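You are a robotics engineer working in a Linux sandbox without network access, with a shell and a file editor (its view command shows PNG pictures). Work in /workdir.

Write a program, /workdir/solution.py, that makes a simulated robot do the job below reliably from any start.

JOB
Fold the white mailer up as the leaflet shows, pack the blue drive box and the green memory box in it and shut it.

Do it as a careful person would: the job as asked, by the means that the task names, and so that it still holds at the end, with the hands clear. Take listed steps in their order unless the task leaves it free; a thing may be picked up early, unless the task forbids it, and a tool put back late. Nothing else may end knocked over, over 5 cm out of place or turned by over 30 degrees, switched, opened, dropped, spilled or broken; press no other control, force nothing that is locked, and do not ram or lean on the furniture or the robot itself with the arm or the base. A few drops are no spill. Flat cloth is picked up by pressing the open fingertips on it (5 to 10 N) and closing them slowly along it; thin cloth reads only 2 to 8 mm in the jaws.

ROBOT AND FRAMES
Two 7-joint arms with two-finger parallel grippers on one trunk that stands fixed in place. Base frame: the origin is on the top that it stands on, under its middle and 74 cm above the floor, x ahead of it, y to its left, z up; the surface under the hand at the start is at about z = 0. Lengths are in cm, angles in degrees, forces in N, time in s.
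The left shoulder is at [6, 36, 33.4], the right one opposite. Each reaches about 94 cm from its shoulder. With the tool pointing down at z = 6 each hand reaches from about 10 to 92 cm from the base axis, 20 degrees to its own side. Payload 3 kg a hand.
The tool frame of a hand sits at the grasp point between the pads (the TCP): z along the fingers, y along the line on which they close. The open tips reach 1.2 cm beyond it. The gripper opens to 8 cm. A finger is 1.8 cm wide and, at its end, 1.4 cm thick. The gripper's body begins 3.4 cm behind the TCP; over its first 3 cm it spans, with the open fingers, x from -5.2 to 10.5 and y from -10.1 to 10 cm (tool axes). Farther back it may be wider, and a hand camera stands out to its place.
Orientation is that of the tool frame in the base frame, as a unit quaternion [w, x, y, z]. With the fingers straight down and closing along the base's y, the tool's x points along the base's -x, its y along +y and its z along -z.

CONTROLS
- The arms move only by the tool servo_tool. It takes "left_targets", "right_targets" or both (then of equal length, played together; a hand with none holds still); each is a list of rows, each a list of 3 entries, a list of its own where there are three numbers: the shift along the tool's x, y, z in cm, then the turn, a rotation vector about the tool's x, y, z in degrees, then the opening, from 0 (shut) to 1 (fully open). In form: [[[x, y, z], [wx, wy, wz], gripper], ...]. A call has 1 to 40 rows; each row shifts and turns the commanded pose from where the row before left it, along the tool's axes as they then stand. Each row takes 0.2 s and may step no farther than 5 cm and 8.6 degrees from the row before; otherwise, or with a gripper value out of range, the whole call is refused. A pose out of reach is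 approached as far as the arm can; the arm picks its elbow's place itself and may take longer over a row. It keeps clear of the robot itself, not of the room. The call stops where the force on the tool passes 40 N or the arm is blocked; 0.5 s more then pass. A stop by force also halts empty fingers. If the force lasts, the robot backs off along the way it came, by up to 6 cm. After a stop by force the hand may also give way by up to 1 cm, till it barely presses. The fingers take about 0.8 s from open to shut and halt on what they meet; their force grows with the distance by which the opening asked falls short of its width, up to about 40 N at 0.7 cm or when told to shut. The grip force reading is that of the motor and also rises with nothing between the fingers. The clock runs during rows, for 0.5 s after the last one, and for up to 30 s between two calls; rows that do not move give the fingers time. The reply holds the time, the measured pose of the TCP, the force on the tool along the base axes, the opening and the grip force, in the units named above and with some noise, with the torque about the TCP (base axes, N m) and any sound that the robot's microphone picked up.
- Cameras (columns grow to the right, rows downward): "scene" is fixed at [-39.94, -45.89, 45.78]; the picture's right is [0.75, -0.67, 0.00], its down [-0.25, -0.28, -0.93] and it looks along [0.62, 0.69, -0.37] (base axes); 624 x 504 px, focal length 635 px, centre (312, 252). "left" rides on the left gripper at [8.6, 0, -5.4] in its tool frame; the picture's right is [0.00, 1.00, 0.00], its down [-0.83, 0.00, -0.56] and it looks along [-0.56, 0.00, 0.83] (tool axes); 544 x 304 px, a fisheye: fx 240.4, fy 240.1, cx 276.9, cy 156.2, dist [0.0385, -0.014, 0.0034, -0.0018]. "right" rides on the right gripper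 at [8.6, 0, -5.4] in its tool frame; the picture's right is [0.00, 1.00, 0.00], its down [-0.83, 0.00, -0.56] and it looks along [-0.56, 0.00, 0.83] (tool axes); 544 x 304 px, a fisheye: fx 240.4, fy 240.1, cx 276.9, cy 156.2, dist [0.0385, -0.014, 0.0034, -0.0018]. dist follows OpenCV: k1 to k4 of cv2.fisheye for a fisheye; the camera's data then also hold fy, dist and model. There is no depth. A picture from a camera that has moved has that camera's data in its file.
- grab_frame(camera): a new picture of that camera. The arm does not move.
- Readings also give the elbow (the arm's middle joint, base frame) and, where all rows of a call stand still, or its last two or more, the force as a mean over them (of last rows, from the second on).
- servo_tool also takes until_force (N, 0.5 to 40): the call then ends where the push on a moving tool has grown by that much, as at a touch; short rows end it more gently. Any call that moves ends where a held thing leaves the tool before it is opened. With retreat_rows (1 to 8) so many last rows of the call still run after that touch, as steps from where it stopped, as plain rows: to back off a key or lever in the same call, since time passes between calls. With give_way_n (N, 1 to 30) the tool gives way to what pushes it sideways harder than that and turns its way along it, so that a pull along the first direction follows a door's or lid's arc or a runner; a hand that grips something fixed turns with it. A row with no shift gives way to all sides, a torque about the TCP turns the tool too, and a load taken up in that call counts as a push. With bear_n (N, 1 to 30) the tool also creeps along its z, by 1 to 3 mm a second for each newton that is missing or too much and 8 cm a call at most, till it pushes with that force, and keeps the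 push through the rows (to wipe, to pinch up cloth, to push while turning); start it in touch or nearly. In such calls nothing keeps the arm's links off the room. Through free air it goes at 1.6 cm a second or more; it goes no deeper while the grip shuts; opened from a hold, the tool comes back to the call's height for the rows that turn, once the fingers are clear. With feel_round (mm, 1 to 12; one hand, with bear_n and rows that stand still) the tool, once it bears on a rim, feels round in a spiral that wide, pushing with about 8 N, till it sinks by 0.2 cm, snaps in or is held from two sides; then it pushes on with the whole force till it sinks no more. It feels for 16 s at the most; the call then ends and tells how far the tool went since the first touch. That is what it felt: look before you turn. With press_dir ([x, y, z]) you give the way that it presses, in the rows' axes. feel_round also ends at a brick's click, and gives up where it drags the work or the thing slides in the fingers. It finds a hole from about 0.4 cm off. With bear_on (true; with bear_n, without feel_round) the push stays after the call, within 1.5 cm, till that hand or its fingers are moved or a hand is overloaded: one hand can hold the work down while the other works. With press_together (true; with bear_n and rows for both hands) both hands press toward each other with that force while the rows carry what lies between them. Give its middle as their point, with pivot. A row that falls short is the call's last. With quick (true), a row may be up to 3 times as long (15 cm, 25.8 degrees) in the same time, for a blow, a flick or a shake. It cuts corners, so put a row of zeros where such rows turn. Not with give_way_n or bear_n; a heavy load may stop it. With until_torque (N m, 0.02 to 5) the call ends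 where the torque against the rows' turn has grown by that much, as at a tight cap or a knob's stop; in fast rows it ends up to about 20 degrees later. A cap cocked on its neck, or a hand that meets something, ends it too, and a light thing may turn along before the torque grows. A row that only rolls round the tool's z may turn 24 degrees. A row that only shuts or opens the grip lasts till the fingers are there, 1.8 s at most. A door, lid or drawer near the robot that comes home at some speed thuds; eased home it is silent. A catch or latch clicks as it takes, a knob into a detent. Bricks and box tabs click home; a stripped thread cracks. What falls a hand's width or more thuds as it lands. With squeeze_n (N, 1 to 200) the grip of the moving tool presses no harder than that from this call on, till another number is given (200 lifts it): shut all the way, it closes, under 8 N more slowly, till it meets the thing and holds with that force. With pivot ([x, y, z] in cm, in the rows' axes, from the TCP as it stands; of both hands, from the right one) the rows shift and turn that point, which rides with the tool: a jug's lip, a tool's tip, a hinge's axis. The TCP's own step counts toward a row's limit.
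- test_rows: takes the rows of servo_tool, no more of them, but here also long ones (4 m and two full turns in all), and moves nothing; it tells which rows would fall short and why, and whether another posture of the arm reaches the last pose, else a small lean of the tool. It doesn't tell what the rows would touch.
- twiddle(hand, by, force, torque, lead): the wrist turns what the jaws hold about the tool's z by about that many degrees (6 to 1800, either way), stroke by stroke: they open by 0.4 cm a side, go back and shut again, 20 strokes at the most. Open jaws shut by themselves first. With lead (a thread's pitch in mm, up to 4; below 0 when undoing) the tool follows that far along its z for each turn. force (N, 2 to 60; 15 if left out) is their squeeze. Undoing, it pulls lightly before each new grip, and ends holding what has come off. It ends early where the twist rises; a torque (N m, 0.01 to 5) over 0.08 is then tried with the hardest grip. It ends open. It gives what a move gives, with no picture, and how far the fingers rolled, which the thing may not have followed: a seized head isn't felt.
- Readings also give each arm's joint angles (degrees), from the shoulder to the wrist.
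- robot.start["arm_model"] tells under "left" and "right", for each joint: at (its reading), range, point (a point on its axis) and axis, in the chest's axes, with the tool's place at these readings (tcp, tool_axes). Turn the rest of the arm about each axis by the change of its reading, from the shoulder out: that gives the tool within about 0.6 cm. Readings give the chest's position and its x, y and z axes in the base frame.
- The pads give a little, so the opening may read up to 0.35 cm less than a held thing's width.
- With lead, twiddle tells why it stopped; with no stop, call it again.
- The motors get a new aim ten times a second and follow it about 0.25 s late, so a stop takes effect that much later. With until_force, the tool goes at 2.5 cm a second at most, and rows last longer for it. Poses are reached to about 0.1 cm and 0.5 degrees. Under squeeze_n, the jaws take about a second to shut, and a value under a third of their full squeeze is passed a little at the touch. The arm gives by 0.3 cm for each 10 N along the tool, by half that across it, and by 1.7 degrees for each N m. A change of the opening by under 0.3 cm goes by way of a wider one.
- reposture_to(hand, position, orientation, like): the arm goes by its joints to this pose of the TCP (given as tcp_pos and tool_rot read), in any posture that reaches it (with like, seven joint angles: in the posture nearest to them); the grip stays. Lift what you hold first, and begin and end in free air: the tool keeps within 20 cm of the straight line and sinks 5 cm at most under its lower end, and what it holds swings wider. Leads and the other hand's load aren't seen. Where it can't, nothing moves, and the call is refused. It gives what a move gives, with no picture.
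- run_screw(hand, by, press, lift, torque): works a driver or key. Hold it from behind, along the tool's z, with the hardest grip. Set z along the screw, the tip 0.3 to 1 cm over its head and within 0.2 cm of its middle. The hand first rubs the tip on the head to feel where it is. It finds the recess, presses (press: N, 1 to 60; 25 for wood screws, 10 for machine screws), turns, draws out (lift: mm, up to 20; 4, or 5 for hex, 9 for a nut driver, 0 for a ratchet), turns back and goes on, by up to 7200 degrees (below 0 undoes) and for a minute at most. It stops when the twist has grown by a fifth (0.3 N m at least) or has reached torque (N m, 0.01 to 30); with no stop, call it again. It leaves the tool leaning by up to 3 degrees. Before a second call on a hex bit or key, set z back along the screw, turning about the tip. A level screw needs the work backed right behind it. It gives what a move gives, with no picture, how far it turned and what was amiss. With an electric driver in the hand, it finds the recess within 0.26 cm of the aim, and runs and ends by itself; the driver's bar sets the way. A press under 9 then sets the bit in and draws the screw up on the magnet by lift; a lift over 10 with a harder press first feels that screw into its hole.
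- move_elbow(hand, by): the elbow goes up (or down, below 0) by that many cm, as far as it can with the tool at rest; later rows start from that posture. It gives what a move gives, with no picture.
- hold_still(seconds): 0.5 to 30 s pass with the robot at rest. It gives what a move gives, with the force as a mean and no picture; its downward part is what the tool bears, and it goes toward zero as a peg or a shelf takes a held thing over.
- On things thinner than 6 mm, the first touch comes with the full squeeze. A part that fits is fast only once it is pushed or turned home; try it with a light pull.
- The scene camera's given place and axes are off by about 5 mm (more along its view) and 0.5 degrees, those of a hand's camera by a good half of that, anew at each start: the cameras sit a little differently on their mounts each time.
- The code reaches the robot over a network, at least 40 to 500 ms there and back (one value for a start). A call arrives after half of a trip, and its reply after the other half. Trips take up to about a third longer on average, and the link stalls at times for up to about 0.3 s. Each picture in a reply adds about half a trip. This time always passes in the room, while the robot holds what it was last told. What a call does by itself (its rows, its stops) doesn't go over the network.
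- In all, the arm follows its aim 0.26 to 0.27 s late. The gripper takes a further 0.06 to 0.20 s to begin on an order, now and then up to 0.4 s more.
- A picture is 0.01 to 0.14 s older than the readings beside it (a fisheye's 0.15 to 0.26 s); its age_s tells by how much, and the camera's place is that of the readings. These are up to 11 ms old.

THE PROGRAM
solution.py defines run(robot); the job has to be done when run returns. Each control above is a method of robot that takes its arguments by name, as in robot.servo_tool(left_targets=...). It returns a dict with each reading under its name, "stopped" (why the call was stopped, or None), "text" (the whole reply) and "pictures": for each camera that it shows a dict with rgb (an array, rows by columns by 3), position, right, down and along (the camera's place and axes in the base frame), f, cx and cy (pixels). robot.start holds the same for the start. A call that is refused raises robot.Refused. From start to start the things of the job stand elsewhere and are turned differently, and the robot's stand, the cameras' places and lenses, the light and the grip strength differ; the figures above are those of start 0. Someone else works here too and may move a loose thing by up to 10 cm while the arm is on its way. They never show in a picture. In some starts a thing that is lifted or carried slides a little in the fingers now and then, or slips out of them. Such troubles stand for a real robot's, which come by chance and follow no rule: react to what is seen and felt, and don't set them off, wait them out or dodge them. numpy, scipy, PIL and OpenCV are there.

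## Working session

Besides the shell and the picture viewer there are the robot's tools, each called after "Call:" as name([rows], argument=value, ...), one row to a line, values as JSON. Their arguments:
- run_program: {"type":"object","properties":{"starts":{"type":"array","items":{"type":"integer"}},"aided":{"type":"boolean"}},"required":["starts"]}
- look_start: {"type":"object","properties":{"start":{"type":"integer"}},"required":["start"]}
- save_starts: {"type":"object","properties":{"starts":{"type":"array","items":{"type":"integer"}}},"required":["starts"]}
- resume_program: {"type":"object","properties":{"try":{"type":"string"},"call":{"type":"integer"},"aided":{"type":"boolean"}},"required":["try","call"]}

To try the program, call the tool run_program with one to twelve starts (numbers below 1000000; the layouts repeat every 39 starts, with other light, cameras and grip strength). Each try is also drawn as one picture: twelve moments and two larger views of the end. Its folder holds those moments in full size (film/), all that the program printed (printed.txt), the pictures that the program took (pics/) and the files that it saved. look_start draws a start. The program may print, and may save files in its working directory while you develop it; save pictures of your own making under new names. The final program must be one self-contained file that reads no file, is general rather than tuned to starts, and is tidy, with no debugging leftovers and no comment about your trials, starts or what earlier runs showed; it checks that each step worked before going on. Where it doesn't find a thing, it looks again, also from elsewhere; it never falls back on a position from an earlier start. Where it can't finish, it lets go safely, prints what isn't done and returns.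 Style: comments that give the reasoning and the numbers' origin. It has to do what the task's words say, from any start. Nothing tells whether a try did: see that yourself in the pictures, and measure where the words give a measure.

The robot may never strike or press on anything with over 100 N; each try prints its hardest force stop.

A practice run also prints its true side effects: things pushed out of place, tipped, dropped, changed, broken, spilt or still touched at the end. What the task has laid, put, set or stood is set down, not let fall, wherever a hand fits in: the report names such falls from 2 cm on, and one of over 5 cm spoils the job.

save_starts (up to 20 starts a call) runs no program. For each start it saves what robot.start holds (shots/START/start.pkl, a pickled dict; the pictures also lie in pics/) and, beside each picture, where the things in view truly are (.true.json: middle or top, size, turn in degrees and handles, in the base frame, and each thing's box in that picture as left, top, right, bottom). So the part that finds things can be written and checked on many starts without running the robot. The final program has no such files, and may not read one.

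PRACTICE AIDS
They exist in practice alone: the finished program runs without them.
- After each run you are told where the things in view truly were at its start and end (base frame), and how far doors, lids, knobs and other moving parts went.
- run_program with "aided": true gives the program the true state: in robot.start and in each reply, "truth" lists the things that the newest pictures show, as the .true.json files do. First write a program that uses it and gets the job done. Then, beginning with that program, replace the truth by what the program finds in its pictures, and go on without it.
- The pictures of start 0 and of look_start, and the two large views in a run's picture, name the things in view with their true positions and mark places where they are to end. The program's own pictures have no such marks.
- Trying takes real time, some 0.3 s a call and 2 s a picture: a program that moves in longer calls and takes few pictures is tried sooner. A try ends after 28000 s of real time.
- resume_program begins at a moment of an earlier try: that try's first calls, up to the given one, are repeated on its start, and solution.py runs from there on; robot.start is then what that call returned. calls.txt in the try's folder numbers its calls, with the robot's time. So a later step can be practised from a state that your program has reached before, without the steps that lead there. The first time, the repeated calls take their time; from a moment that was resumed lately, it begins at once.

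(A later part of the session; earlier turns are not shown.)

```bash
cd /workdir; cat src/d_plan.py src/e_rig.py
```

```text
# ---------------------------------------------------------------- keeping clear
# The robot is modelled by balls (x, y, z, radius).  Sizes come from the stated size of the
# gripper and from pictures of the links.

HAND_BALLS = np.array(
    [(0, y, z, r) for y in np.linspace(-7.8, 7.8, 7) for z, r in ((-5.6, 2.4), (-8.5, 2.9))]
    + [(0, 6.3, -12.5, 2.7), (0, -6.3, -12.5, 2.7), (0, 0, -12.7, 4.5), (0, 0, -16.7, 4.5),
       (0, 0, -20.7, 4.6), (0, 0, -24.3, 4.6), (-3.5, 0, -6, 2.2), (6, 0, -8, 1.2),
       (9.1, 0, -6.4, 2.1)])
POST_BALLS = np.array(
    [(0, 0, 1.5, 5.3), (0, 0, 6, 3.6)] + [(x, 0, 9.5, 2.3) for x in (-8, -4, 0, 2.7, 5.3)]
    + [(-0.18 * (z - 9), 0, z, 2.3) for z in range(12, 80, 4)])
PEDESTAL = np.array([(6, -36, z, 10.3 if z < 20 else 6) for z in (2, 7.5, 13, 23, 28, 33.4)])
FIXED_BALLS = np.concatenate([POST_BALLS, PEDESTAL, PEDESTAL * vec(1, -1, 1, 1)])


def hand_balls(poses, opening=None, load=()):
    """Balls of the hand at poses (n, 4, 4); with an opening, those of the fingers too."""
    balls = [*HAND_BALLS, *load]
    if opening is not None:
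        for s in (1, -1):
            balls += [(0, s * (opening / 2 + 0.67), 0.3, 1), (0, s * (opening / 2 + 1.5), -2, 1.3)]
    balls = np.array(balls)
    centres = balls[:, :3] @ poses[:, :3, :3].transpose(0, 2, 1) + poses[:, None, :3, 3]
    return np.concatenate([centres, 0 * centres[..., :1] + balls[:, 3:]], -1)


def arm_balls(hand, joints):
    """Tool poses, balls from shoulder to elbow, and balls from there to the wrist."""
    poses, points, axes = chain(hand, joints)
    shoulder, elbow, wrist, flange = (points[:, k] for k in (0, 3, 4, 6))
    z2, z3, z4, z5 = (axes[:, k] for k in (1, 2, 3, 4))
    bulge = axes[:, 5]  # either forearm passes its wrist on the inner side
    upper = ([(shoulder + d * z2, 5.6) for d in (-7.5, 7.5)]
             + [(shoulder + d * z3, 5.9) for d in (7, 13, 19, 25)]
             + [(elbow + d * z4, 5.5) for d in (-6, 0, 6)]
             + [(wrist - d * z5, 5.6) for d in (31, 23)])
    lower = [(wrist - d * z5 + b * bulge, r) for d, b, r in (
        (18, 5.2, 4.2), (13.5, 8, 3.2), (9, 8.8, 3.2), (5, 9.5, 3.4), (0, 8.2, 5), (0, 3.5, 5),
        (0, -0.5, 5))] + [((wrist + flange) / 2, 4.7)]
    return poses, *(np.stack([np.insert(centre, 3, radius, 1) for centre, radius in part], 1)
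                    for part in (upper, lower))


def gap(balls, others):
    """Least distance from each set of balls (n, k, 4) to the balls `others` (.., m, 4)."""
    a, b = balls[..., :3], others[..., :3]
    square = dot(a, a)[..., None] + dot(b, b)[..., None, :] - 2 * a @ np.swapaxes(b, -1, -2)
    return (np.sqrt(np.abs(square)) - balls[..., 3:] - others[..., None, :, 3]).min((-1, -2))


def whole_arm(hand, joints, opening=0, load=()):
    poses, upper, lower = arm_balls(hand, joints)
    return np.concatenate([upper, lower, hand_balls(poses, opening, load)], 1)


class Room:
    """What an arm has to keep clear of: fixed things, the work and the other arm."""

    def __init__(self, fixed, work, other_arm):
        self.fixed, self.work, self.other_arm = fixed, cKDTree(work), other_arm.reshape(-1, 4)

    @staticmethod
    def distance(tree, balls):
        near = tree.query(balls[..., :3], distance_upper_bound=10)[0]
        return (np.minimum(near, 10) - balls[..., 3]).min(-1)

    def clearance(self, hand, joints, opening=None, load=()):
        """Free space round postures (n, 7).  Without an opening the hand is at work: its
        distance to the table and the card is then set by the stroke, and not judged here."""
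        poses, upper, lower = arm_balls(hand, joints)
        moving = np.concatenate([lower, hand_balls(poses, opening, load)], 1)
        whole = np.concatenate([upper, moving], 1)
        off_work = whole if opening is not None else np.concatenate([upper, lower], 1)
        # The robot refuses to bring a forearm nearer than 2.5 cm to its shoulder.
        return np.min([3 * (gap(moving, upper[:, :4]) - 2.7),
                       gap(moving, FIXED_BALLS), gap(upper, POST_BALLS),
                       gap(whole, self.other_arm), self.distance(self.fixed, whole),
                       self.distance(self.work, off_work),
                       (off_work[..., 2] - off_work[..., 3]).min(1)], 0)


def joint_room(joints):
    """Distance to the joints' ends, weighed like cm of clearance."""
    room = np.minimum(joints - JOINT_LOW, JOINT_HIGH - joints) / vec(8, 5, 8, 2, 8, 4, 6)
    return room.min(-1)


def rated_tracks(hand, room, poses):
    """Ways for the arm to go along the poses, best first, with their ratings."""
    path = [poses[0]]
    for pose in poses[1:]:
        move, rotation = step_between(path[-1], pose)
        if norm(move) > 1 or norm(rotation) > 4:
            path += line(path[-1], pose, 2.5, 10)
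    starts = postures(hand, poses[0], 6)
    if len(starts):
        starts = starts[room.clearance(hand, starts) > -1]
    if not len(starts):
        return np.zeros((0, len(path), 7)), np.zeros(0)
    tracks = follow(hand, starts, path)
    # Large joint steps mark a pass close to a singular posture, where the servo may flip.
    jerk = np.abs(np.diff(tracks, axis=1, prepend=tracks[:, :1])).max((1, 2))
    ease = np.minimum(joint_room(tracks).min(1), (50 - jerk) / 8)
    keep = np.argsort(-ease)[:40]
    tracks, ease = tracks[keep], ease[keep]
    clear = room.clearance(hand, tracks.reshape(-1, 7)).reshape(len(tracks), -1).min(1)
    # Beyond 3 cm more room is worth nothing; then the plainest posture wins.
    oddness = np.abs(tracks[..., [2, 4]]).mean((1, 2)) / 90
    ratings = np.minimum(np.minimum(ease, clear), 3) - 0.5 * oddness
    order = np.argsort(-ratings)
    return tracks[order], ratings[order]


class Route:
    """A way through free air between two postures, made of straight moves of the joints."""

    def __init__(self, hand, room, start, goal, opening, load):
        self.hand, self.room, self.opening, self.load = hand, room, opening, load
        self.ends = np.array([start, goal])
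        self.room_at_ends = room.clearance(hand, self.ends, opening, load)

    def is_free(self, a, b, margin):
        joints = np.linspace(a, b, int(np.abs(b - a).max() / 3) + 3)
        tcp = chain(self.hand, joints)[0][:, :3, 3]
        # reposture_to allows a detour of 20 cm and a dip of 5 cm.
        if (norm(tcp - np.linspace(tcp[0], tcp[-1], len(tcp))).max() > 16
                or tcp[:, 2].min() < min(tcp[0, 2], tcp[-1, 2]) - 3.5):
            return False
        # The ends may lie close to the work, so the margin asked grows with the way from them.
        way = np.abs(joints[:, None] - self.ends).max(-1)
        needed = np.minimum(margin, (self.room_at_ends - 0.3 + way / 25).min(1))
        return np.all(self.room.clearance(self.hand, joints, self.opening, self.load) > needed)

    def search(self, margin):
        """Grow a tree from either end till they meet, then leave out the needless corners."""
        random = np.random.default_rng(0)
        trees = [[[end]] for end in self.ends]
        for attempt in range(1500):
            mine, theirs = trees[attempt % 2], trees[1 - attempt % 2]
            way = mine[0]
            if attempt:
                target = self.ends[0] + random.random() * (self.ends[1] - self.ends[0])
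                target += random.normal(0, min(15 + attempt / 4, 70), 7)
                target = np.clip(target, JOINT_LOW + 6, JOINT_HIGH - 6)
                way = min(mine, key=lambda w: norm(w[-1] - target))
                target = way[-1] + (target - way[-1]) * random.uniform(0.3, 1)
                if not self.is_free(way[-1], target, margin):
                    continue
                way = way + [target]
                mine.append(way)
            for rest in sorted(theirs, key=lambda w: norm(w[-1] - way[-1]))[:2]:
                if self.is_free(way[-1], rest[-1], margin):
                    return self.shortened((way + rest[::-1])[::-1 if attempt % 2 else 1], margin)
        return None

    def shortened(self, way, margin):
        corners, k = [], 0
        while k < len(way) - 1:
            k = next(n for n in range(len(way) - 1, k, -1)
                     if n == k + 1 or self.is_free(way[k], way[n], margin))
            corners.append(way[k])
        return corners


# ---------------------------------------------------------------- driving the robot

class Mishap(Exception):
    """A move was stopped, or did not feel as it should; the step is tried again."""


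class Way(NamedTuple):
    """A waypoint.  A stroke is a list of them that begins in free air."""
    pose: np.ndarray
    opening: float
    stride: float = 2.5  # cm a row on the way there, which sets the speed
    force: float = 0     # push by which the waypoint is felt for, along the way there
    squeeze: float = 200


class Rig:
    """The robot's controls in terms of base-frame poses."""

    def __init__(self, robot):
        self.robot, self.reading = robot, robot.start
        self.aim = {hand: Way(self.pose(hand), min(self.width(hand), 8)) for hand in HANDS}
        self.clicks = 0

    def pose(self, hand):
        pose = shift(*self.reading[hand + "_tcp_pos"])
        pose[:3, :3] = Rotation.from_quat(np.roll(self.reading[hand + "_tool_rot"], -1)).as_matrix()
        return pose

    def joints(self, hand):
        return vec(*self.reading[hand + "_joint angles"])

    def force(self, hand):
        return vec(*self.reading[hand + "_contact_force"])

    def width(self, hand):
        return max(self.reading[hand + "_grip_width"], 0)

    def balls(self, hand):
        return whole_arm(hand, self.joints(hand), self.width(hand))[0]

    def call(self, control, **arguments):
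        try:
            self.reading = getattr(self.robot, control)(**arguments)
        except self.robot.Refused as refusal:
            raise Mishap(str(refusal)) from None
        self.clicks += self.reading["text"].count("click")

    def take_aim(self, *hands):
        for hand in hands:
            self.aim[hand] = self.aim[hand]._replace(pose=self.pose(hand))

    def play(self, hand, ways):
        steps = [self.aim[hand]]
        for way in ways:
            poses = line(steps[-1].pose, way.pose, way.stride, min(8, 2 + 4 * way.stride))
            steps += [way._replace(pose=pose) for pose in poses]
        steps, jerks = steps[1:], 0
        while steps:
            part = list(takewhile(lambda way: way.squeeze == steps[0].squeeze, steps[:40]))
            rows = [[*np.array(step_between(a.pose, b.pose)).tolist(), float(b.opening) / 8]
                    for a, b in zip([self.aim[hand]] + part, part)]
            self.call("servo_tool", squeeze_n=part[0].squeeze, **{hand + "_targets": rows})
            text, other_aim = self.reading["text"], self.aim[OTHER[hand]]
            stop = re.search(r"stopped in row (\d+)", text)
            part = part[:max(int(stop[1]), 1)] if stop else part
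            self.aim[hand], steps = part[-1], steps[len(part):]
            if self.reading["stopped"]:
                self.take_aim(*HANDS)  # a stop makes both hands aim at where they are
                # Card that slips jerks the hand just to its limit, while a collision passes it,
                # and card that gives way in the jaws counts as having left them.  After those the
                # move goes on; a real loss shows in the opening, which the carrier checks.
                jerks += 1 if "limit at 40 N" in text else 0 if "left the tool" in text else 3
                if jerks > 2:
                    raise Mishap(self.reading["stopped"])
                self.play(OTHER[hand], [other_aim._replace(stride=0.2)])
            elif "out of reach" in text:
                self.take_aim(hand)
                if norm(step_between(self.pose(hand), part[-1].pose)[0]) > 1.5:
                    raise Mishap("a pose was out of reach")

    def nudge(self, hand, move, stride=1):
        aim = self.aim[hand]
        self.play(hand, [aim._replace(pose=shift(*move) @ aim.pose, stride=stride)])

    def feel(self, hand, direction, force):
        """Go on or back till the hand pushes with this force, and tell by how much."""
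        gone = 0
        for _ in range(8):
            missing = force + self.force(hand) @ direction
            if abs(missing) < 1.5 + 0.1 * force or gone > 0.8:
                break
            step = min(missing / 33, 0.4)  # the arm gives by 0.3 cm for 10 N
            self.nudge(hand, direction * step, 0.1)
            gone += step
        if missing > 0.6 * force:
            raise Mishap("the %s hand met nothing where it should" % hand)
        return direction * gone

    def perform(self, hand, frame, stroke):
        """Play a stroke that is given in this frame.  What is felt shifts the rest of it."""
        ways = []
        for before, way in zip(stroke[:1] + stroke, stroke):
            ways.append(way._replace(pose=frame @ way.pose))
            if way.force:
                self.play(hand, ways)
                direction = unit((frame @ (way.pose - before.pose))[:3, 3])
                frame, ways = shift(*self.feel(hand, direction, way.force)) @ frame, []
        self.play(hand, ways)

    def reposture(self, hand, joints):
        pose = chain(hand, joints)[0][0]
        turned = np.roll(Rotation.from_matrix(pose[:3, :3]).as_quat(), 1)
        self.call("reposture_to", hand=hand, position=pose[:3, 3].tolist(),
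                  orientation=turned.tolist(), like=joints.tolist())
        self.take_aim(hand)
        if self.reading["stopped"]:
            raise Mishap(self.reading["stopped"])

    def picture(self, camera):
        return self.robot.grab_frame(camera=camera)["pictures"][camera]
```

```bash
cd /workdir; cat src/g_strokes.py src/j_job.py devrt.py
```

```text
# ---------------------------------------------------------------- strokes
# All are given in the mailer's frame.  A crease that is held at an angle for some seconds
# springs back to about 0.65 of it less 8 degrees, so flaps are bent well past their place.

TIP = 1.22              # from the TCP to the end of the fingers
FINGER = (0.89, 1.34)   # half the width of a fingertip, and its thickness
DWELL = 20              # rows, 4 s


def attitude(side, swivel=0, lean=0, pitch=0):
    """Fingers down.  With no swivel the camera faces that side and the jaws close along y; with
    -90 it faces the front.  Lean tips the wrist to that side, pitch to the front."""
    return rx(pitch) @ ry(side * lean) @ rz(90 + side * (90 + swivel)) @ ry(180)


def tips(point, lead, rotation, opening, *manner, **named):
    """The waypoint with the fingertips at the point: their middle along the axes where lead is 0,
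    and their outermost corner along those where it is 1 or -1."""
    extent = np.abs(rotation[:3, :2]) @ (FINGER[0], FINGER[1] + opening / 2)
    pose = shift(*(point - extent * lead)) @ rotation @ shift(0, 0, -TIP)
    return Way(pose, opening, *manner, **named)


def carried(way, motion, stride=1.5):
    return way._replace(pose=motion @ way.pose, stride=stride, force=0)


def bear_down(point, rotation, opening=0, force=21):
    """Press on the card.  The rotation has to be askew, for tips that lie flat catch and jerk."""
    def at(height, *manner):
        return tips(point + vec(0, 0, height), (0, 0, -1), rotation, opening, *manner)

    return [at(4), at(0.6, 1), at(-force / 33, 0.15, force)]


def drag(point, rotation, move):
    """Shift the flat blank with the edge of a fingertip; it follows by about 85 per cent."""
    stroke = bear_down(point, rotation, force=10)
    motion = shift(*move / 0.85)
    return stroke + [carried(stroke[-1], motion, 0.6), carried(stroke[0], motion)]


def shove(points, rotation):
    """Push the flat blank by an edge, with a corner of the fingertips gliding on the table."""
    stroke = bear_down(points[0], rotation, force=5)
    glide = [carried(stroke[-1], shift(*point - points[0]), 0.4) for point in points[1:]]
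    return stroke + glide + [carried(glide[-1], shift(0, 0, 4))]


def pry(side, crease, length, y, rotation, angle):
    """Raise a flap that lies flat: no finger gets under it, so it is pushed on its cut edge and
    taken up by friction, on an arc a little tighter than its own."""
    def at(out, height, *manner):
        return tips((side * (crease + out), y, height), (-side, 0, -1), rotation, 0, *manner)

    stroke = [at(length + 0.8, 4), at(length + 0.6, 0.5, 1), at(length + 0.6, -0.18, 0.1, 6),
              at(length - 0.33, -0.18, 0.1, 15)]
    for a in np.linspace(0, angle, 7)[1:]:
        radius = length - 0.35 + a / 300
        stroke.append(at(radius * cos(a), radius * sin(a) - 0.25 * cos(a), 0.6))
    return stroke


def fold_ear(side, end, angle, pitch):
    """Bend an ear of the flat back (end 1) or front wall (-1) to 140, so that it stays at 82."""
    def at(out, height, lean=0):
        rotation = attitude(side, 0, lean, pitch)
        return tips((side * (8.5 + out), 7.7 * end, height), (-side, 0, -1), rotation, 0, 0.8)

    if angle < 16:
        stroke = pry(side, 8.5, 4.85, 7.7 * end, attitude(side, 0, -5, pitch), 58)
        stroke += [at(3.4, 4.5, -5), at(5, 3.1, -5)]
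    else:
        stroke = [at(5.5, 6, -5)]
    # Now that the edge is off the table, the tip gets under it.
    stroke += [at(out, height, -2) for out, height in (
        (5.3, 1.5), (5.2, 0.4), (4.6, 0.4), (4, 1.3), (3.3, 2.1), (2, 2.9))]
    stroke += [at(3.8 * cos(a), 3.8 * sin(a)) for a in (90, 110, 130, 140)]
    return stroke + stroke[-1:] * DWELL + [at(-2, 4), at(1, 6)]


def ear_grip(side, end, angle, pitch, opening, rise=0, stride=0.8, swivel=-90):
    """The jaws across an ear that stands on its wall, with the wall at this angle."""
    along, off = 2.3, 3.9  # the ear's outer corner, which stays highest as the wall rises
    y = end * (5.4 + along * cos(angle) - off * sin(angle))
    z = CARD / 2 + along * sin(angle) + off * cos(angle) + rise
    x = side * (8.9 if opening > 3 else 8.5)  # a free ear leans outward
    return Way(shift(x, y, z) @ attitude(side, swivel, 0, pitch) @ shift(0, 0, -0.3), opening, stride)


def take_ear(side, end, angle, pitch, swivel=-90):
    return [ear_grip(side, end, angle, pitch, opening, rise, 1, swivel)
            for opening, rise in ((4.8, 4), (4.8, 0), (2.4, 0), (0, 0), (0, 0))]


def fold_wall(side, end, angle, first, last):
    """Bend a wall to 93 by its ear, so that it stays at about 45.  The hand turns with it from
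    the first to the last pitch; for the rest the ear swivels between the pads."""
    stroke = take_ear(side, end, angle, first)
    turned = min(angle + abs(last - first), 80)
    stroke += [ear_grip(side, end, angle + (turned - angle) * t, first + (last - first) * t, 0, -0.2 * t)
               for t in (0.2, 0.4, 0.6, 0.8, 1)]
    stroke += [ear_grip(side, end, a, last, 0, -0.35, 0.3) for a in ((turned + 93) / 2, 93)]
    stroke += stroke[-1:] * DWELL
    # A wall that is let snap back loses some of its fold.
    stroke += [ear_grip(side, end, 92 - a, last - end * a, 0) for a in (10, 20, 30, 42)]
    return stroke + [ear_grip(side, end, 50, last - end * 42, 4, rise, 1.5) for rise in (0, 0, 0, 5)]


def take_front(x, rotation, angle):
    """The jaws across the upright front wall, 2 cm deep."""
    wall = shift(x, -5.4, 0) @ rx(90 - angle)
    return [carried(tips((0, 0, z), (0, 0, 0), rotation, opening), wall)
            for z, opening in ((8.5, 3.2), (4.1, 3.2), (4.1, 0), (4.1, 0))]


def take_side(side, pitch):
    """The jaws across a locked side, not so hard that they draw its tabs."""
    return [tips((8.5 * side, -1, z), (0, 0, 0), attitude(side, -90, 0, pitch), opening, 1.5, squeeze=14)
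            for z, opening in [(8.5, 3.4), (3.8, 3.4)] + [(3.8, 0)] * 6]


def hold_front(side, angle):
    """Hold the mailer down by this end of its front wall, leaning out of the other hand's way."""
    hold = take_front(6.2 * side, attitude(side, 0, 17), angle)
    return hold + [carried(hold[-1], shift(0, 0, -0.3), 0.1)._replace(force=10)]


def carry(grip, motions):
    """Take the mailer along by a grip, and let go of it."""
    return (grip + [carried(grip[-1], motion) for motion in motions]
            + [carried(grip[k], motions[-1]) for k in (1, 1, 1, 0)])


def hold_walls(side, back, front):
    """With the hand lying level, set one finger on each ear of this side and close the jaws:
    friction draws both walls upright, and the mailer is held down."""
    def finger(angle):
        """Where a finger's lower inner edge is.  It rests on the ear's corner, and from 58 degrees
        on with its outer edge on the bevel next to that."""
        along, off, inset = (3.95, 4.85, 0.25) if angle < 58.5 else (4.52, 3.92, FINGER[1])
        return 5.4 + along * cos(angle) - off * sin(angle) - inset, along * sin(angle) + off * cos(angle)

    def at(back, front, rise, front_lift, *manner):
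        (y, z), (front_y, front_z) = finger(back), finger(front)
        opening = min(y + front_y, 8)
        pose = shift(7.9 * side, y, z + rise) @ attitude(side, 180, 78, atan2(z - front_z - front_lift, 8.5))
        return Way(pose @ shift(FINGER[0], -np.sign(pose[1, 1]) * opening / 2, -TIP), opening, *manner)

    # The ears' corners lie farther apart than the jaws open, so the back one is drawn in first.
    drawn = next(a for a in np.arange(back, 180, 0.5) if finger(a)[0] + finger(front)[0] <= 8)
    stroke = [at(back, front, 2.7, 1.2), at(back, front, 0.5, 1.2, 0.6), at(back, front, -0.3, 1.2, 0.15, 12)]
    stroke += [at(a, front, -0.3, 1.2, 0.15) for a in np.linspace(back, drawn, 4)[1:]]
    stroke += [at(drawn, front, -0.3, 0, 0.15), at(drawn, front, -0.5, 0, 0.15, 20)]
    stroke += [at(*angles, -0.5, 0, 0.15) for angles in np.linspace((drawn, front), (90, 90), 17)[1:]]
    return stroke + [at(90, 90, -0.55, 0, 0.15, 20)]


def lift_side(side):
    """Raise a side's whole strip, straight; pushed lower down, it would bend at the wrong crease."""
    stroke = pry(side, 8.83, 12.1, -0.3, attitude(side, -90, -10, 3), 64)
    return stroke + stroke[-1:] * DWELL + [carried(stroke[-1], shift(x * side, 0, z))
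                                           for x, z in ((3, -0.7), (6, -3), (8, 0))]


def roll_side(side):
    """Stand a lifted side up, roll it over the ears and press its tabs into their slots."""
    def at(x, z, opening, lean, *manner, **named):
        rotation = attitude(side, -90, lean)
        return tips((side * x, -0.3, z), (-side, 0, -1), rotation, opening, *manner, **named)

    stroke = [at(22.5, 8, 0, -12), at(21.5, 2.6, 0, -12)]
    stroke += [at(9 + 12 * cos(a), 12 * sin(a) - 1.2, 0, max(0.3 * (a - 100), -12), 1)
               for a in (19, 30, 40, 50, 60, 70, 80, 90)]
    # Over the ears' edges, 6 cm up; the jaws open so that the other finger comes down outside.
    stroke += [at(8.83 + 4.8 * cos(a), 6.15 + 4.8 * sin(a), (a - 90) / 17.6, 0, 0.7)
               for a in (105, 120, 135, 150, 165, 178)]
    stroke += [at(3.9, 5.3, 5, 0, 0.5), at(3.7, 4, 4.2, 0, 0.5), at(3.7, 2.3, 4.2, 0, 0.5)]
    # A hard pinch, rising, scrapes the tabs over the bottom.  A light one then keeps them over
    # their slots while the palm presses them in, and with none they go fully home.
    stroke += [at(5.1, 2.3, 2.5, 0)] * 3 + [at(6.8, 2.3, 0, 0), at(7.16, 2.4, 0, 0, 0.2)]
    stroke += stroke[-1:] * 2 + [at(6.56, 2.3, 1.2, 0)] * 2
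    stroke += [at(7.16, 2.3, 0, 0, squeeze=10)] * 7
    stroke += [at(7.16, 1.4, 0, 0, 0.15, 22, squeeze=10)] + [at(6.56, 1.3, 1.2, 0)] * 3
    stroke += [at(6.56, 1.1, 1.2, 0, 0.15, 24)]
    return stroke + [at(5.66, z, 3, 0, 1.5) for z in (2.1, 2.1, 2.1, 8.5)]


def pick(along, rotation):
    """Take a box across its width; in the box's own frame."""
    return [tips((along, 0, z), (0, 0, -1), rotation, opening, stride) for z, opening, stride in (
        (8, 8, 2.5), (2.5, 8, 2.5), (0.5, 8, 0.5), (0.5, 0, 1), (0.5, 0, 1), (4, 0, 1))]


def put(grip, width, height, away=(0, 0, 1)):
    """Set down a box held by this grip, coming from `away`; in the frame where it is to lie."""
    def at(distance, opening, stride):
        return Way(shift(*vec(*away) * distance) @ grip, opening, stride)

    return [at(height, 0, 1), at(1.2, 0, 1), at(0.1, 0, 0.3),
            at(0.1, width + 1, 1), at(0.1, width + 1, 1), at(8, width + 1, 1.5), at(8, 8, 1)]


# ---------------------------------------------------------------- the job

class Task(NamedTuple):
    """One way of making a fold."""
    side: int  # of the mailer, from which the working hand comes; 0 for either
    stroke: list
    hold: list = None


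def spots(xs, ys, yaws):
    return [vec(*spot) for spot in product(xs, ys, yaws)]


# Both arms have to reach the mailer, and raised card has to clear the post, the arms' feet and
# the leaflet.  That leaves these spots (x, y, yaw), among which each step picks with the model.
LID_AWAY = spots((8, 6), (0,), (-90,))
LID_ASIDE = spots((13, 11), (-7, -4), (-135,))
LID_NEAR = (spots((32, 30, 27), (-3, -10), (110, 100)) + spots((25,), (-10,), (110,))
            + spots((22, 21, 19), (-8, -6), (120, 130)))
WALLS_UP = spots((21, 24, 27), (5, 8), (108, 95))


class Job(Mover):
    """The steps."""

    def __init__(self, rig):
        super().__init__(rig)
        self.zone = np.zeros(GRID.shape[:2], bool)  # the cells that the mailer needs

    def attempt(self, what, step, is_done, look, tries=4):
        for _ in range(tries):
            if is_done():
                return
            try:
                step()
            except Mishap as mishap:
                print("%s: %s" % (what, mishap))
                self.back_off()
                look()
        if not is_done():
            raise Unfinished(what)

    def clear_zone(self, frames):
        """Take the boxes out of the way of the mailer as it goes through these frames."""
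        zone = footprint(np.concatenate([self.mailer.at(frame).points() for frame in frames]), 2)
        for colour in list(self.boxes):
            self.attempt("setting the %s box aside" % colour,
                         lambda: self.set_aside(colour, zone | self.zone),
                         lambda: not np.any(zone & footprint(self.boxes[colour].points(), 0)),
                         lambda: self.search_box(colour))

    def plan_fold(self, frame, tasks, folds):
        """The best plan for the tasks with the mailer in this frame; `folds` are the angles that
        its creases go through."""
        states = [self.mailer.at(frame).folded(angles) for angles in ({}, *folds)]
        room = min(map(self.room_for, states)) + 0.5
        plans = []
        for task in tasks:
            pressed = [way.pose[:3, 3] for way in task.stroke + (task.hold or []) if way.force]
            if room > 0.8 and self.is_on_table(frame, [(0, 0, 0)] + pressed):
                plans += [self.plan(frame, hand, task.stroke, task.hold, states)
                          for hand in HANDS if SIDE[hand] * task.side * frame[1, 0] >= 0]
        plan = best_of(plans)
        return plan._replace(rating=min(plan.rating, room))

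    def make_fold(self, tasks, folds, choice_of_spots):
        """Bring the mailer to where the arms have room for one of the tasks, and do it."""
        def has_room(needed):
            return self.plan_fold(self.mailer.frame, tasks, folds).rating > needed

        def distance(spot):
            return norm(way_to(self.mailer.frame, spot) / (1, 1, 4))

        def move():
            plan, frames = self.plan_move(spot)
            self.clear_zone(frames)
            self.carry_out(plan)
            self.look(self.mailer.at(frames[-1]))

        if not has_room(1.5):
            rating, spot = best_of((self.plan_fold(on_table(*spot), tasks, folds).rating, spot)
                                   for spot in sorted(choice_of_spots, key=distance))[:2]
            if rating < 0:
                raise Mishap("there is no room for it anywhere")
            self.attempt("moving the mailer", move,
                         lambda: distance(spot) < 0.6 or has_room(min(rating - 0.6, 1.5)),
                         self.look, tries=10)
        self.clear_zone([self.mailer.frame])
        self.carry_out(self.plan_fold(self.mailer.frame, tasks, folds))

    def fold(self, what, tasks, folds, least, choice_of_spots):
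        """Repeat a fold till its creases are seen at their least angles.  `tasks` makes the
        strokes for the angles that the mailer has; the last of `folds` is what should stay."""
        unsure = {name: (0, 96) for name in folds[-1]}

        def step():
            self.make_fold(tasks(self.mailer.angles), folds, choice_of_spots)
            self.look(self.mailer.folded(folds[-1]), unsure)

        self.attempt(what, step, lambda: all(self.mailer.angles[n] > least[n] for n in least),
                     lambda: self.look(unsure=unsure))

    def ear(self, wall, side, pitches, choice_of_spots):
        name, end = (wall + " ear", side), 1 if wall == "back" else -1

        def tasks(angles):
            point = vec(-6 * side, 7.7 * end, CARD)
            return [Task(side, fold_ear(side, end, angles[name], pitch),
                         bear_down(point, attitude(-side, 0, 6, pitch))) for pitch in pitches]

        self.fold("folding a %s ear" % wall, tasks, [{name: 82}], {name: 70}, choice_of_spots)

    def wall(self, name, side, pitches, choice_of_spots):
        def tasks(angles):
            return [Task(0, fold_wall(side, 1 if name == "back" else -1, angles[name], *pitches))]

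        self.fold("folding the %s wall" % name, tasks, [{name: a} for a in (6, 20, 93, 45)],
                  {name: 36}, choice_of_spots)

    def side(self, side):
        strip = [(name, side) for name in ("outer", "top", "inner")]
        walls = {"back": 84, "front": 86}
        choice_of_spots = LID_NEAR if side == 1 else WALLS_UP

        def lifts(angles):
            hold = bear_down(vec(-16.5, 0, CARD), attitude(-1, 0, 8, 3))
            return [Task(side, lift_side(side), hold if side == 1 else hold_front(1, angles["front"]))]

        def rolls(angles):
            hold = hold_walls(-1, angles["back"], angles["front"])
            return [Task(side, roll_side(side), hold if side == 1 else hold_front(1, angles["front"]))]

        self.fold("lifting a side", lifts, [{strip[0]: 64}, {strip[0]: 27}], {strip[0]: 11},
                  choice_of_spots)
        self.fold("rolling a side over", rolls, [walls, dict.fromkeys(strip, 90) | walls],
                  dict.fromkeys(strip, 75), choice_of_spots)

    def fold_up(self):
        lid_away = self.mailer.frame[0, 1] > 0
        way = [LID_AWAY[0], LID_ASIDE[0]] if lid_away else [LID_NEAR[0]]
        frames = frames_along(self.mailer.frame, way + [(22, -8, 120), (26, -10, 105), WALLS_UP[0]])
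        self.zone = footprint(np.concatenate([self.mailer.at(frame).points() for frame in frames]), 2)
        for side in (1, -1):
            self.ear("back", side, *(((-18, -10), LID_AWAY) if lid_away else ((14,), LID_NEAR)))
        self.wall("back", *((-1, (-45, 12), LID_ASIDE) if lid_away else (1, (-25, 35), LID_NEAR)))
        for side in (1, -1):
            self.ear("front", side, (-3, -12), LID_NEAR)
        self.wall("front", 1, (45, -12), LID_NEAR)
        for side in (1, -1):
            self.side(side)


"""development runtime: loads src/*.py into one namespace and adds logging"""
import glob,time,pickle,os
for _f in sorted(glob.glob(os.environ.get('SRC','/workdir/src')+'/*.py')): exec(compile(open(_f).read(),_f,'exec'))
np.set_printoptions(precision=1,suppress=True,linewidth=200)
LOG=open('log.txt','w');ST=open('states.pkl','wb')
def log(*a): print(*a,file=LOG,flush=True)
SH={'back wall':'back','front wall':'front','lid':'lid','tuck flap':'tuck'}
for _s,_n in((1,'right'),(-1,'left')):
    for _a,_b in(('back ear',)*2,('front ear',)*2,('inner wall','inner'),('outer wall','outer'),('wall top','top'),('lid wing','wing')): SH[f'{_n} {_a}']=(_b,_s)
def short(k): return k[:1].upper() if isinstance(k,str) else 'lr'[k[1]>0]+''.join(w[0] for w in k[0].split())
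class Spy:
    def __init__(s,robot,n=0):
        s.r=robot;s.start=robot.start;s.Refused=robot.Refused;s.n=n;s.T={};s.ang={};s.last=s.start
        if 'left_tcp_pos' not in s.start: s.start=s.hold_still(seconds=.5)
        s.note(s.start)
    def note(s,r):
        for t in r.get('truth',[]):
            s.T[t['name']]=t
            if 'now' in t: s.ang[SH[t['name'][13:]]]=t['now']
    def M(s): t=s.T['white mailer'];return on_table(*t['centre'][:2],t['yaw'])
    def __getattr__(s,name):
        def f(**kw):
            try: r=getattr(s.r,name)(**kw)
            except s.Refused as e: log('  REFUSED',str(e)[:60],*([kw['hand'],s.last[kw['hand']+'_joint angles'],np.round(kw['like']).tolist(),s.last[OTHER[kw['hand']]+'_joint angles']] if 'like' in kw else []));raise
            s.n+=1;s.note(r)
            if name=='grab_frame':
                pickle.dump(dict(pic=r['pictures'][kw['camera']],cam=kw['camera'],r={k:v for k,v in s.last.items() if k!='pictures'},T=dict(s.T),ang=dict(s.ang)),open(f'pic{s.n:03d}.pkl','wb'))
            elif 'left_tcp_pos' in r:
                s.last=r;pickle.dump({'n':s.n,**{k:v for k,v in r.items() if k!='pictures'}},ST);ST.flush()
                if name=='reposture_to' and np.abs(vec(*kw['like'])-r[kw['hand']+'_joint angles']).max()>8: log('  posture',vec(*kw['like']),r[kw['hand']+'_joint angles'])
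                for l in r['text'].split('\n'):
                    if not l.startswith(('time','left_','right_','chest','left joints allow','right joints allow','stops so far','hardest press')): log(f'  {s.n}>>',l[:130])
            return r
        return f
def A(d): return ' '.join(f'{short(k)}{v:.0f}' for k,v in d.items() if abs(v)>2.5)
class Dev(Job):
    def __init__(s,robot,n=0):
        s.spy=Spy(robot,n);Job.__init__(s,Rig(s.spy));s.verbose=False
        rig=s.rig;feel=rig.feel
        def f(h,d,F):
            o=feel(h,d,F);s.felt.append(f'{h[0]}{F:.0f}:{o@d:.2f}');return o
        rig.feel=f;s.felt=[]
    def show(s,tag='',hs=HANDS):
        M=s.mailer.frame;I=inverse(M);r=s.rig;t=s.spy.T.get('white mailer')
        log(s.spy.n,tag,*[f'{h[0]}:{(I@r.pose(h)@shift(0,0,TIP))[:3,3]} F{(r.force(h)@M[:3,:3]).round()} w{r.width(h):.1f}' for h in hs if r.pose(h)[2,3]<26],*([spot_of(I@s.spy.M()) if norm(spot_of(I@s.spy.M())/(1,1,4))>.4 else '',f"tilt{t['tilt']}" if t['tilt'] else '',s.delta()] if t else []))
    def once(s): s.attempt=lambda w,step,done,look,tries=1: Job.attempt(s,w,step,done,look,tries)
    def delta(s):
        o=vars(s).setdefault('shown',dict(s.mailer.angles));d={k:v for k,v in s.spy.ang.items() if abs(v-o[k])>2.5};o.update(d);return ' '.join(f'{short(k)}{v:.0f}' for k,v in d.items())
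    def look(s,*a,**k):
        try: Job.look(s,*a,**k)
        finally:
            m=s.mailer;t=s.spy.T.get('white mailer')
            log(s.spy.n,f't{s.rig.reading["time"]:.0f}',*s.felt,'see',spot_of(m.frame),A({k:v for k,v in m.angles.items() if abs(v-getattr(s,'old',{}).get(k,0))>2}),*(['| true',spot_of(inverse(m.frame)@s.spy.M()),' '.join(f'{short(k)}{v:.0f}' for k,v in s.spy.ang.items() if abs(v-m.angles[k])>3.5)] if t else []));s.felt=[];s.old=m.angles
        s.save()
    def save(s): pickle.dump(dict(cams={h:vars(c) for h,c in s.cameras.items()},m=(s.mailer.frame,s.mailer.angles),boxes={c:b.frame for c,b in s.boxes.items()},rest={k:v for k,v in vars(s).items() if k in('table','free','fixed','packed','zone')}),open(f'job{s.spy.n}.pkl','wb'))
    def load(s,f):
        d=pickle.load(open(f,'rb'));vars(s).update(d['rest']);s.mailer=Body(BLANK,*d['m']);s.boxes={c:Body(BOXES[c],F) for c,F in d['boxes'].items()};s.old=s.mailer.angles
        for h in HANDS: vars(s.cameras[h]).update(d['cams'][h])
    def take_places(s,p): s.felt.append(f'{p.hand} {p.rating:.1f}');Job.take_places(s,p)
    def trace(s,every=3):
        "log after every few waypoints"
        rig=s.rig;play=Rig.play.__get__(rig)
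        def f(h,ways):
            if len(ways)==1: return play(h,ways)
            cut=[k for k in range(1,len(ways)) if ways[k].opening!=ways[k-1].opening or not np.allclose(ways[k].pose,ways[k-1].pose)][every-1::every]
            for a,b in zip([0]+cut,cut+[len(ways)]):
                play(h,ways[a:b])
                if ways: s.show(f'w{b-1} o{rig.force(OTHER[h])[2]:.0f}',[h])
        rig.play=f if every else play
def resume(robot,run,n):
    j=Dev(robot,n);j.load(glob.glob(f'/workdir/runs/{run}*/job{n}.pkl')[0]);return j
def guard(f):
    def run(robot):
        global print
        import traceback,builtins
        print=lambda *a,**k: builtins.print(*a,**k) if k else log('!',*[str(x)[:110] for x in a])
        try: f(robot)
        except Exception as e: log('CRASH',repr(e),[(x.name,x.lineno) for x in traceback.extract_tb(e.__traceback__)[-5:]])
    return run
```

```bash
cd /workdir; cat src/h_bench.py
```

```text
# ---------------------------------------------------------------- working at the table

def camera_over(x, y, z, yaw):
    """The tool's pose with its camera here, looking straight down."""
    return shift(x, y, z) @ rz(yaw + 90) @ rx(180) @ inverse(CAMERA_MOUNT)


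def poses_of(frame, stroke):
    return [frame @ way.pose for way in stroke]


class Plan(NamedTuple):
    rating: float  # the least room that the arms have on their way
    frame: np.ndarray = None
    hand: str = None
    stroke: list = None
    hold: list = None
    starts: dict = None  # the postures to begin in


def best_of(plans, enough=2):
    """The first plan that has room enough, or else the best."""
    best = Plan(-np.inf)
    for plan in plans:
        best = max(best, plan, key=lambda p: p[0])
        if best[0] > enough:
            break
    return best


class Bench:
    """What is known of the table and the things on it, and moves that keep clear of them."""

    def __init__(self, rig):
        self.rig, self.cameras = rig, {hand: Camera() for hand in HANDS}
        self.mailer, self.boxes = None, {}
        self.table = self.free = None            # cells of GRID
        self.fixed = cKDTree(GRID.reshape(-1, 3) + (0, 0, 20))  # till it has looked, it stays high
        self.rest = {}
        for hand in HANDS:
            choices = postures(hand, camera_over(27, 44 * SIDE[hand], 46, 0))
            self.rest[hand] = choices[np.abs(choices[:, [2, 4]]).sum(1).argmin()]

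    # ------------------------------------------------------------ planning

    def room(self, other_arm, bodies=None):
        bodies = bodies or [body for body in (self.mailer, *self.boxes.values()) if body]
        points = np.concatenate([np.zeros((1, 3))] + [body.points() for body in bodies])
        return Room(self.fixed, points, other_arm)

    def tracks(self, hand, poses, bodies=None):
        """Rated ways along the poses while the other arm rests."""
        resting = whole_arm(OTHER[hand], self.rest[OTHER[hand]], 8)
        return rated_tracks(hand, self.room(resting, bodies), poses)

    def plan(self, frame, hand, stroke, hold=None, bodies=None):
        """The best postures for a stroke, during which the other hand may keep up a hold."""
        works, ratings = self.tracks(hand, poses_of(frame, stroke), bodies)
        best = Plan(-np.inf, frame, hand, stroke, hold)
        if len(works) and not hold:
            return best._replace(rating=ratings[0], starts={hand: works[0, 0]})
        if len(works):
            holder = OTHER[hand]
            holds, hold_ratings = self.tracks(holder, poses_of(frame, hold), bodies)
            for track, rating in zip(works, ratings):
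                if rating <= best.rating or not len(holds):
                    break
                swept = whole_arm(hand, track[::2]).reshape(-1, 4)
                apart = np.minimum(gap(whole_arm(holder, holds[:, -1]), swept),
                                   gap(whole_arm(holder, holds[:, 0]), whole_arm(hand, track[0])))
                both = np.minimum(np.minimum(apart, rating), hold_ratings)
                if both.max() > best.rating:
                    starts = {hand: track[0], holder: holds[both.argmax(), 0]}
                    best = best._replace(rating=both.max(), starts=starts)
        return best

    # ------------------------------------------------------------ moving

    def is_resting(self, hand):
        return np.abs(self.rig.joints(hand) - self.rest[hand]).max() < 10

    def route(self, hand, joints, load):
        room = self.room(self.rig.balls(OTHER[hand]))
        route = Route(hand, room, self.rig.joints(hand), joints, self.rig.width(hand), load)
        if gap(whole_arm(hand, joints), room.other_arm)[0] < -0.5:
            return None
        return route.search(2.5) or route.search(0.8)

    def travel(self, hand, joints, load=()):
        corners = self.route(hand, joints, load)
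        if not corners and not self.is_resting(OTHER[hand]):
            for corner in self.route(OTHER[hand], self.rest[OTHER[hand]], ()) or ():
                self.rig.reposture(OTHER[hand], corner)
            corners = self.route(hand, joints, load)
        if not corners:
            raise Mishap("the %s arm found no free way" % hand)
        for corner in corners:
            self.rig.reposture(hand, corner)

    def retire(self, hand):
        if not self.is_resting(hand):
            self.travel(hand, self.rest[hand])

    def take_places(self, plan):
        if plan.rating < -0.5:
            raise Mishap("the arms have no room for the stroke")
        if not plan.hold:
            self.retire(OTHER[plan.hand])
        for hand in sorted(plan.starts, key=self.is_resting):
            self.travel(hand, plan.starts[hand])

    def carry_out(self, plan):
        holder, frame = OTHER[plan.hand], plan.frame
        self.take_places(plan)
        if plan.hold:
            self.rig.perform(holder, frame, plan.hold)
        self.rig.perform(plan.hand, frame, plan.stroke)
        if plan.hold:
            self.rig.nudge(holder, (0, 0, 0.8), 0.3)
            self.rig.perform(holder, frame, plan.hold[:1])
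            self.retire(holder)

    def back_off(self):
        """Let go of whatever is held, and rise clear of it."""
        for hand in HANDS:
            if self.rig.pose(hand)[2, 3] < 22:
                opening = min(self.rig.width(hand) + 1.5, 8)
                self.rig.play(hand, [Way(self.rig.pose(hand), opening)] * 2)
                self.rig.nudge(hand, -5 * self.rig.pose(hand)[:3, 2] + (0, 0, 2))

    # ------------------------------------------------------------ looking

    def snap(self, hand):
        balls = np.concatenate([self.rig.balls(hand), self.rig.balls(OTHER[hand]), FIXED_BALLS])
        view = View(self.rig.picture(hand), self.cameras[hand], balls * (1, 1, 1, 1.15))
        if self.free is not None:  # an outline tells nothing unless the table is behind it
            view.clear &= sample(np.float32(self.free), (view.ground - GRID[0, 0])[..., 1::-1]) > 0.9
            view.classify()
        return view

    def view(self, hand, poses):
        """Take a picture from whichever of these poses is the easiest to get to."""
        choices = []
        for pose in poses:
            tracks, ratings = self.tracks(hand, [pose])
            way = np.abs(tracks[:, 0] - self.rig.joints(hand)).max(1)
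            choices += zip(ratings - way / 200, tracks[:, 0])
        self.retire(OTHER[hand])
        self.travel(hand, max(choices, key=lambda choice: choice[0])[1])
        return self.snap(hand)

    def view_over(self, x, y, z=37):
        hand = min(HANDS, key=lambda h: (self.is_resting(h), -SIDE[h] * y))
        return self.view(hand, [camera_over(max(x, 17), y, z, yaw) for yaw in range(-90, 91, 45)])

    def survey(self):
        """Look over the whole table with both hands."""
        views = []
        for hand in HANDS:
            self.retire(hand)
        for hand in HANDS:
            self.retire(OTHER[hand])
            views += [self.snap(hand), self.view(hand, [camera_over(16, 16 * SIDE[hand], 36, 0)]),
                      self.view(hand, [camera_over(20, 0, 36, -90 * SIDE[hand])])]
        return views

    def get_acquainted(self):
        for hand in HANDS:
            self.rig.nudge(hand, (0, 0, 10), 4)
        views = self.survey()
        for camera in self.cameras.values():
            learn_table(camera, views)
        for view in views:
            view.classify()
        mailer, seen = calibrate(find_blank(views), views, self.cameras.values())
        self.table, bare = find_table(views)
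        within_reach = self.table & (np.abs(GRID[..., 0] - 20) < 27)
        boxes = {colour: find_box(colour, views, [mailer], within_reach) for colour in BOXES}
        if seen < 0.7 or None in boxes.values():
            raise Mishap("the mailer and the two boxes were not all seen")
        self.mailer, self.boxes = mailer, boxes
        known = footprint(np.concatenate([body.points() for body in (mailer, *boxes.values())]), 2)
        others = self.table & plan_view(views, lambda view: view.thing)[1] & ~bare & ~known
        others &= ~footprint(FIXED_BALLS, 11)
        others = cv2.morphologyEx(others.astype(np.uint8), cv2.MORPH_OPEN, disc(2)) > 0
        self.free = self.table & ~others
        self.fixed = cKDTree(obstacle_points(others))

    def spot_box(self, colour, views, radius):
        near = norm(GRID - self.boxes[colour].frame[:3, 3]) < radius
        others = [self.mailer] + [box for name, box in self.boxes.items() if name != colour]
        box = find_box(colour, views, others, self.free & near)
        self.boxes[colour] = box or self.boxes[colour]
        return box is not None

    def look(self, believed=None, unsure=None):
        """See where the mailer is and how it is folded, starting from what is believed."""
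        self.mailer = believed or self.mailer
        x, y, _ = apply(self.mailer.frame, (0, 1, 0))
        views, guess = [], self.mailer
        for dx, dy in ((0, 0), (6, 10), (6, -10)):
            views.append(self.view_over(x + dx, y + dy))
            if dx:  # the first look has failed, so somebody may have moved it
                guess = max((self.mailer.moved(*step) for step in product(
                    range(-12, 13, 4), range(-12, 13, 4), range(-40, 41, 20))),
                    key=lambda body: agreement(views, body))
            mailer, seen = fit_mailer(guess, views, unsure or {})
            if seen > 0.7:
                self.mailer = mailer
                for colour in self.boxes:
                    self.spot_box(colour, views, 13)
                return
            unsure = {name: (0, 100) for name in BLANK if name != "bottom"} if dx else unsure
        raise Mishap("the mailer does not look as it should")
```

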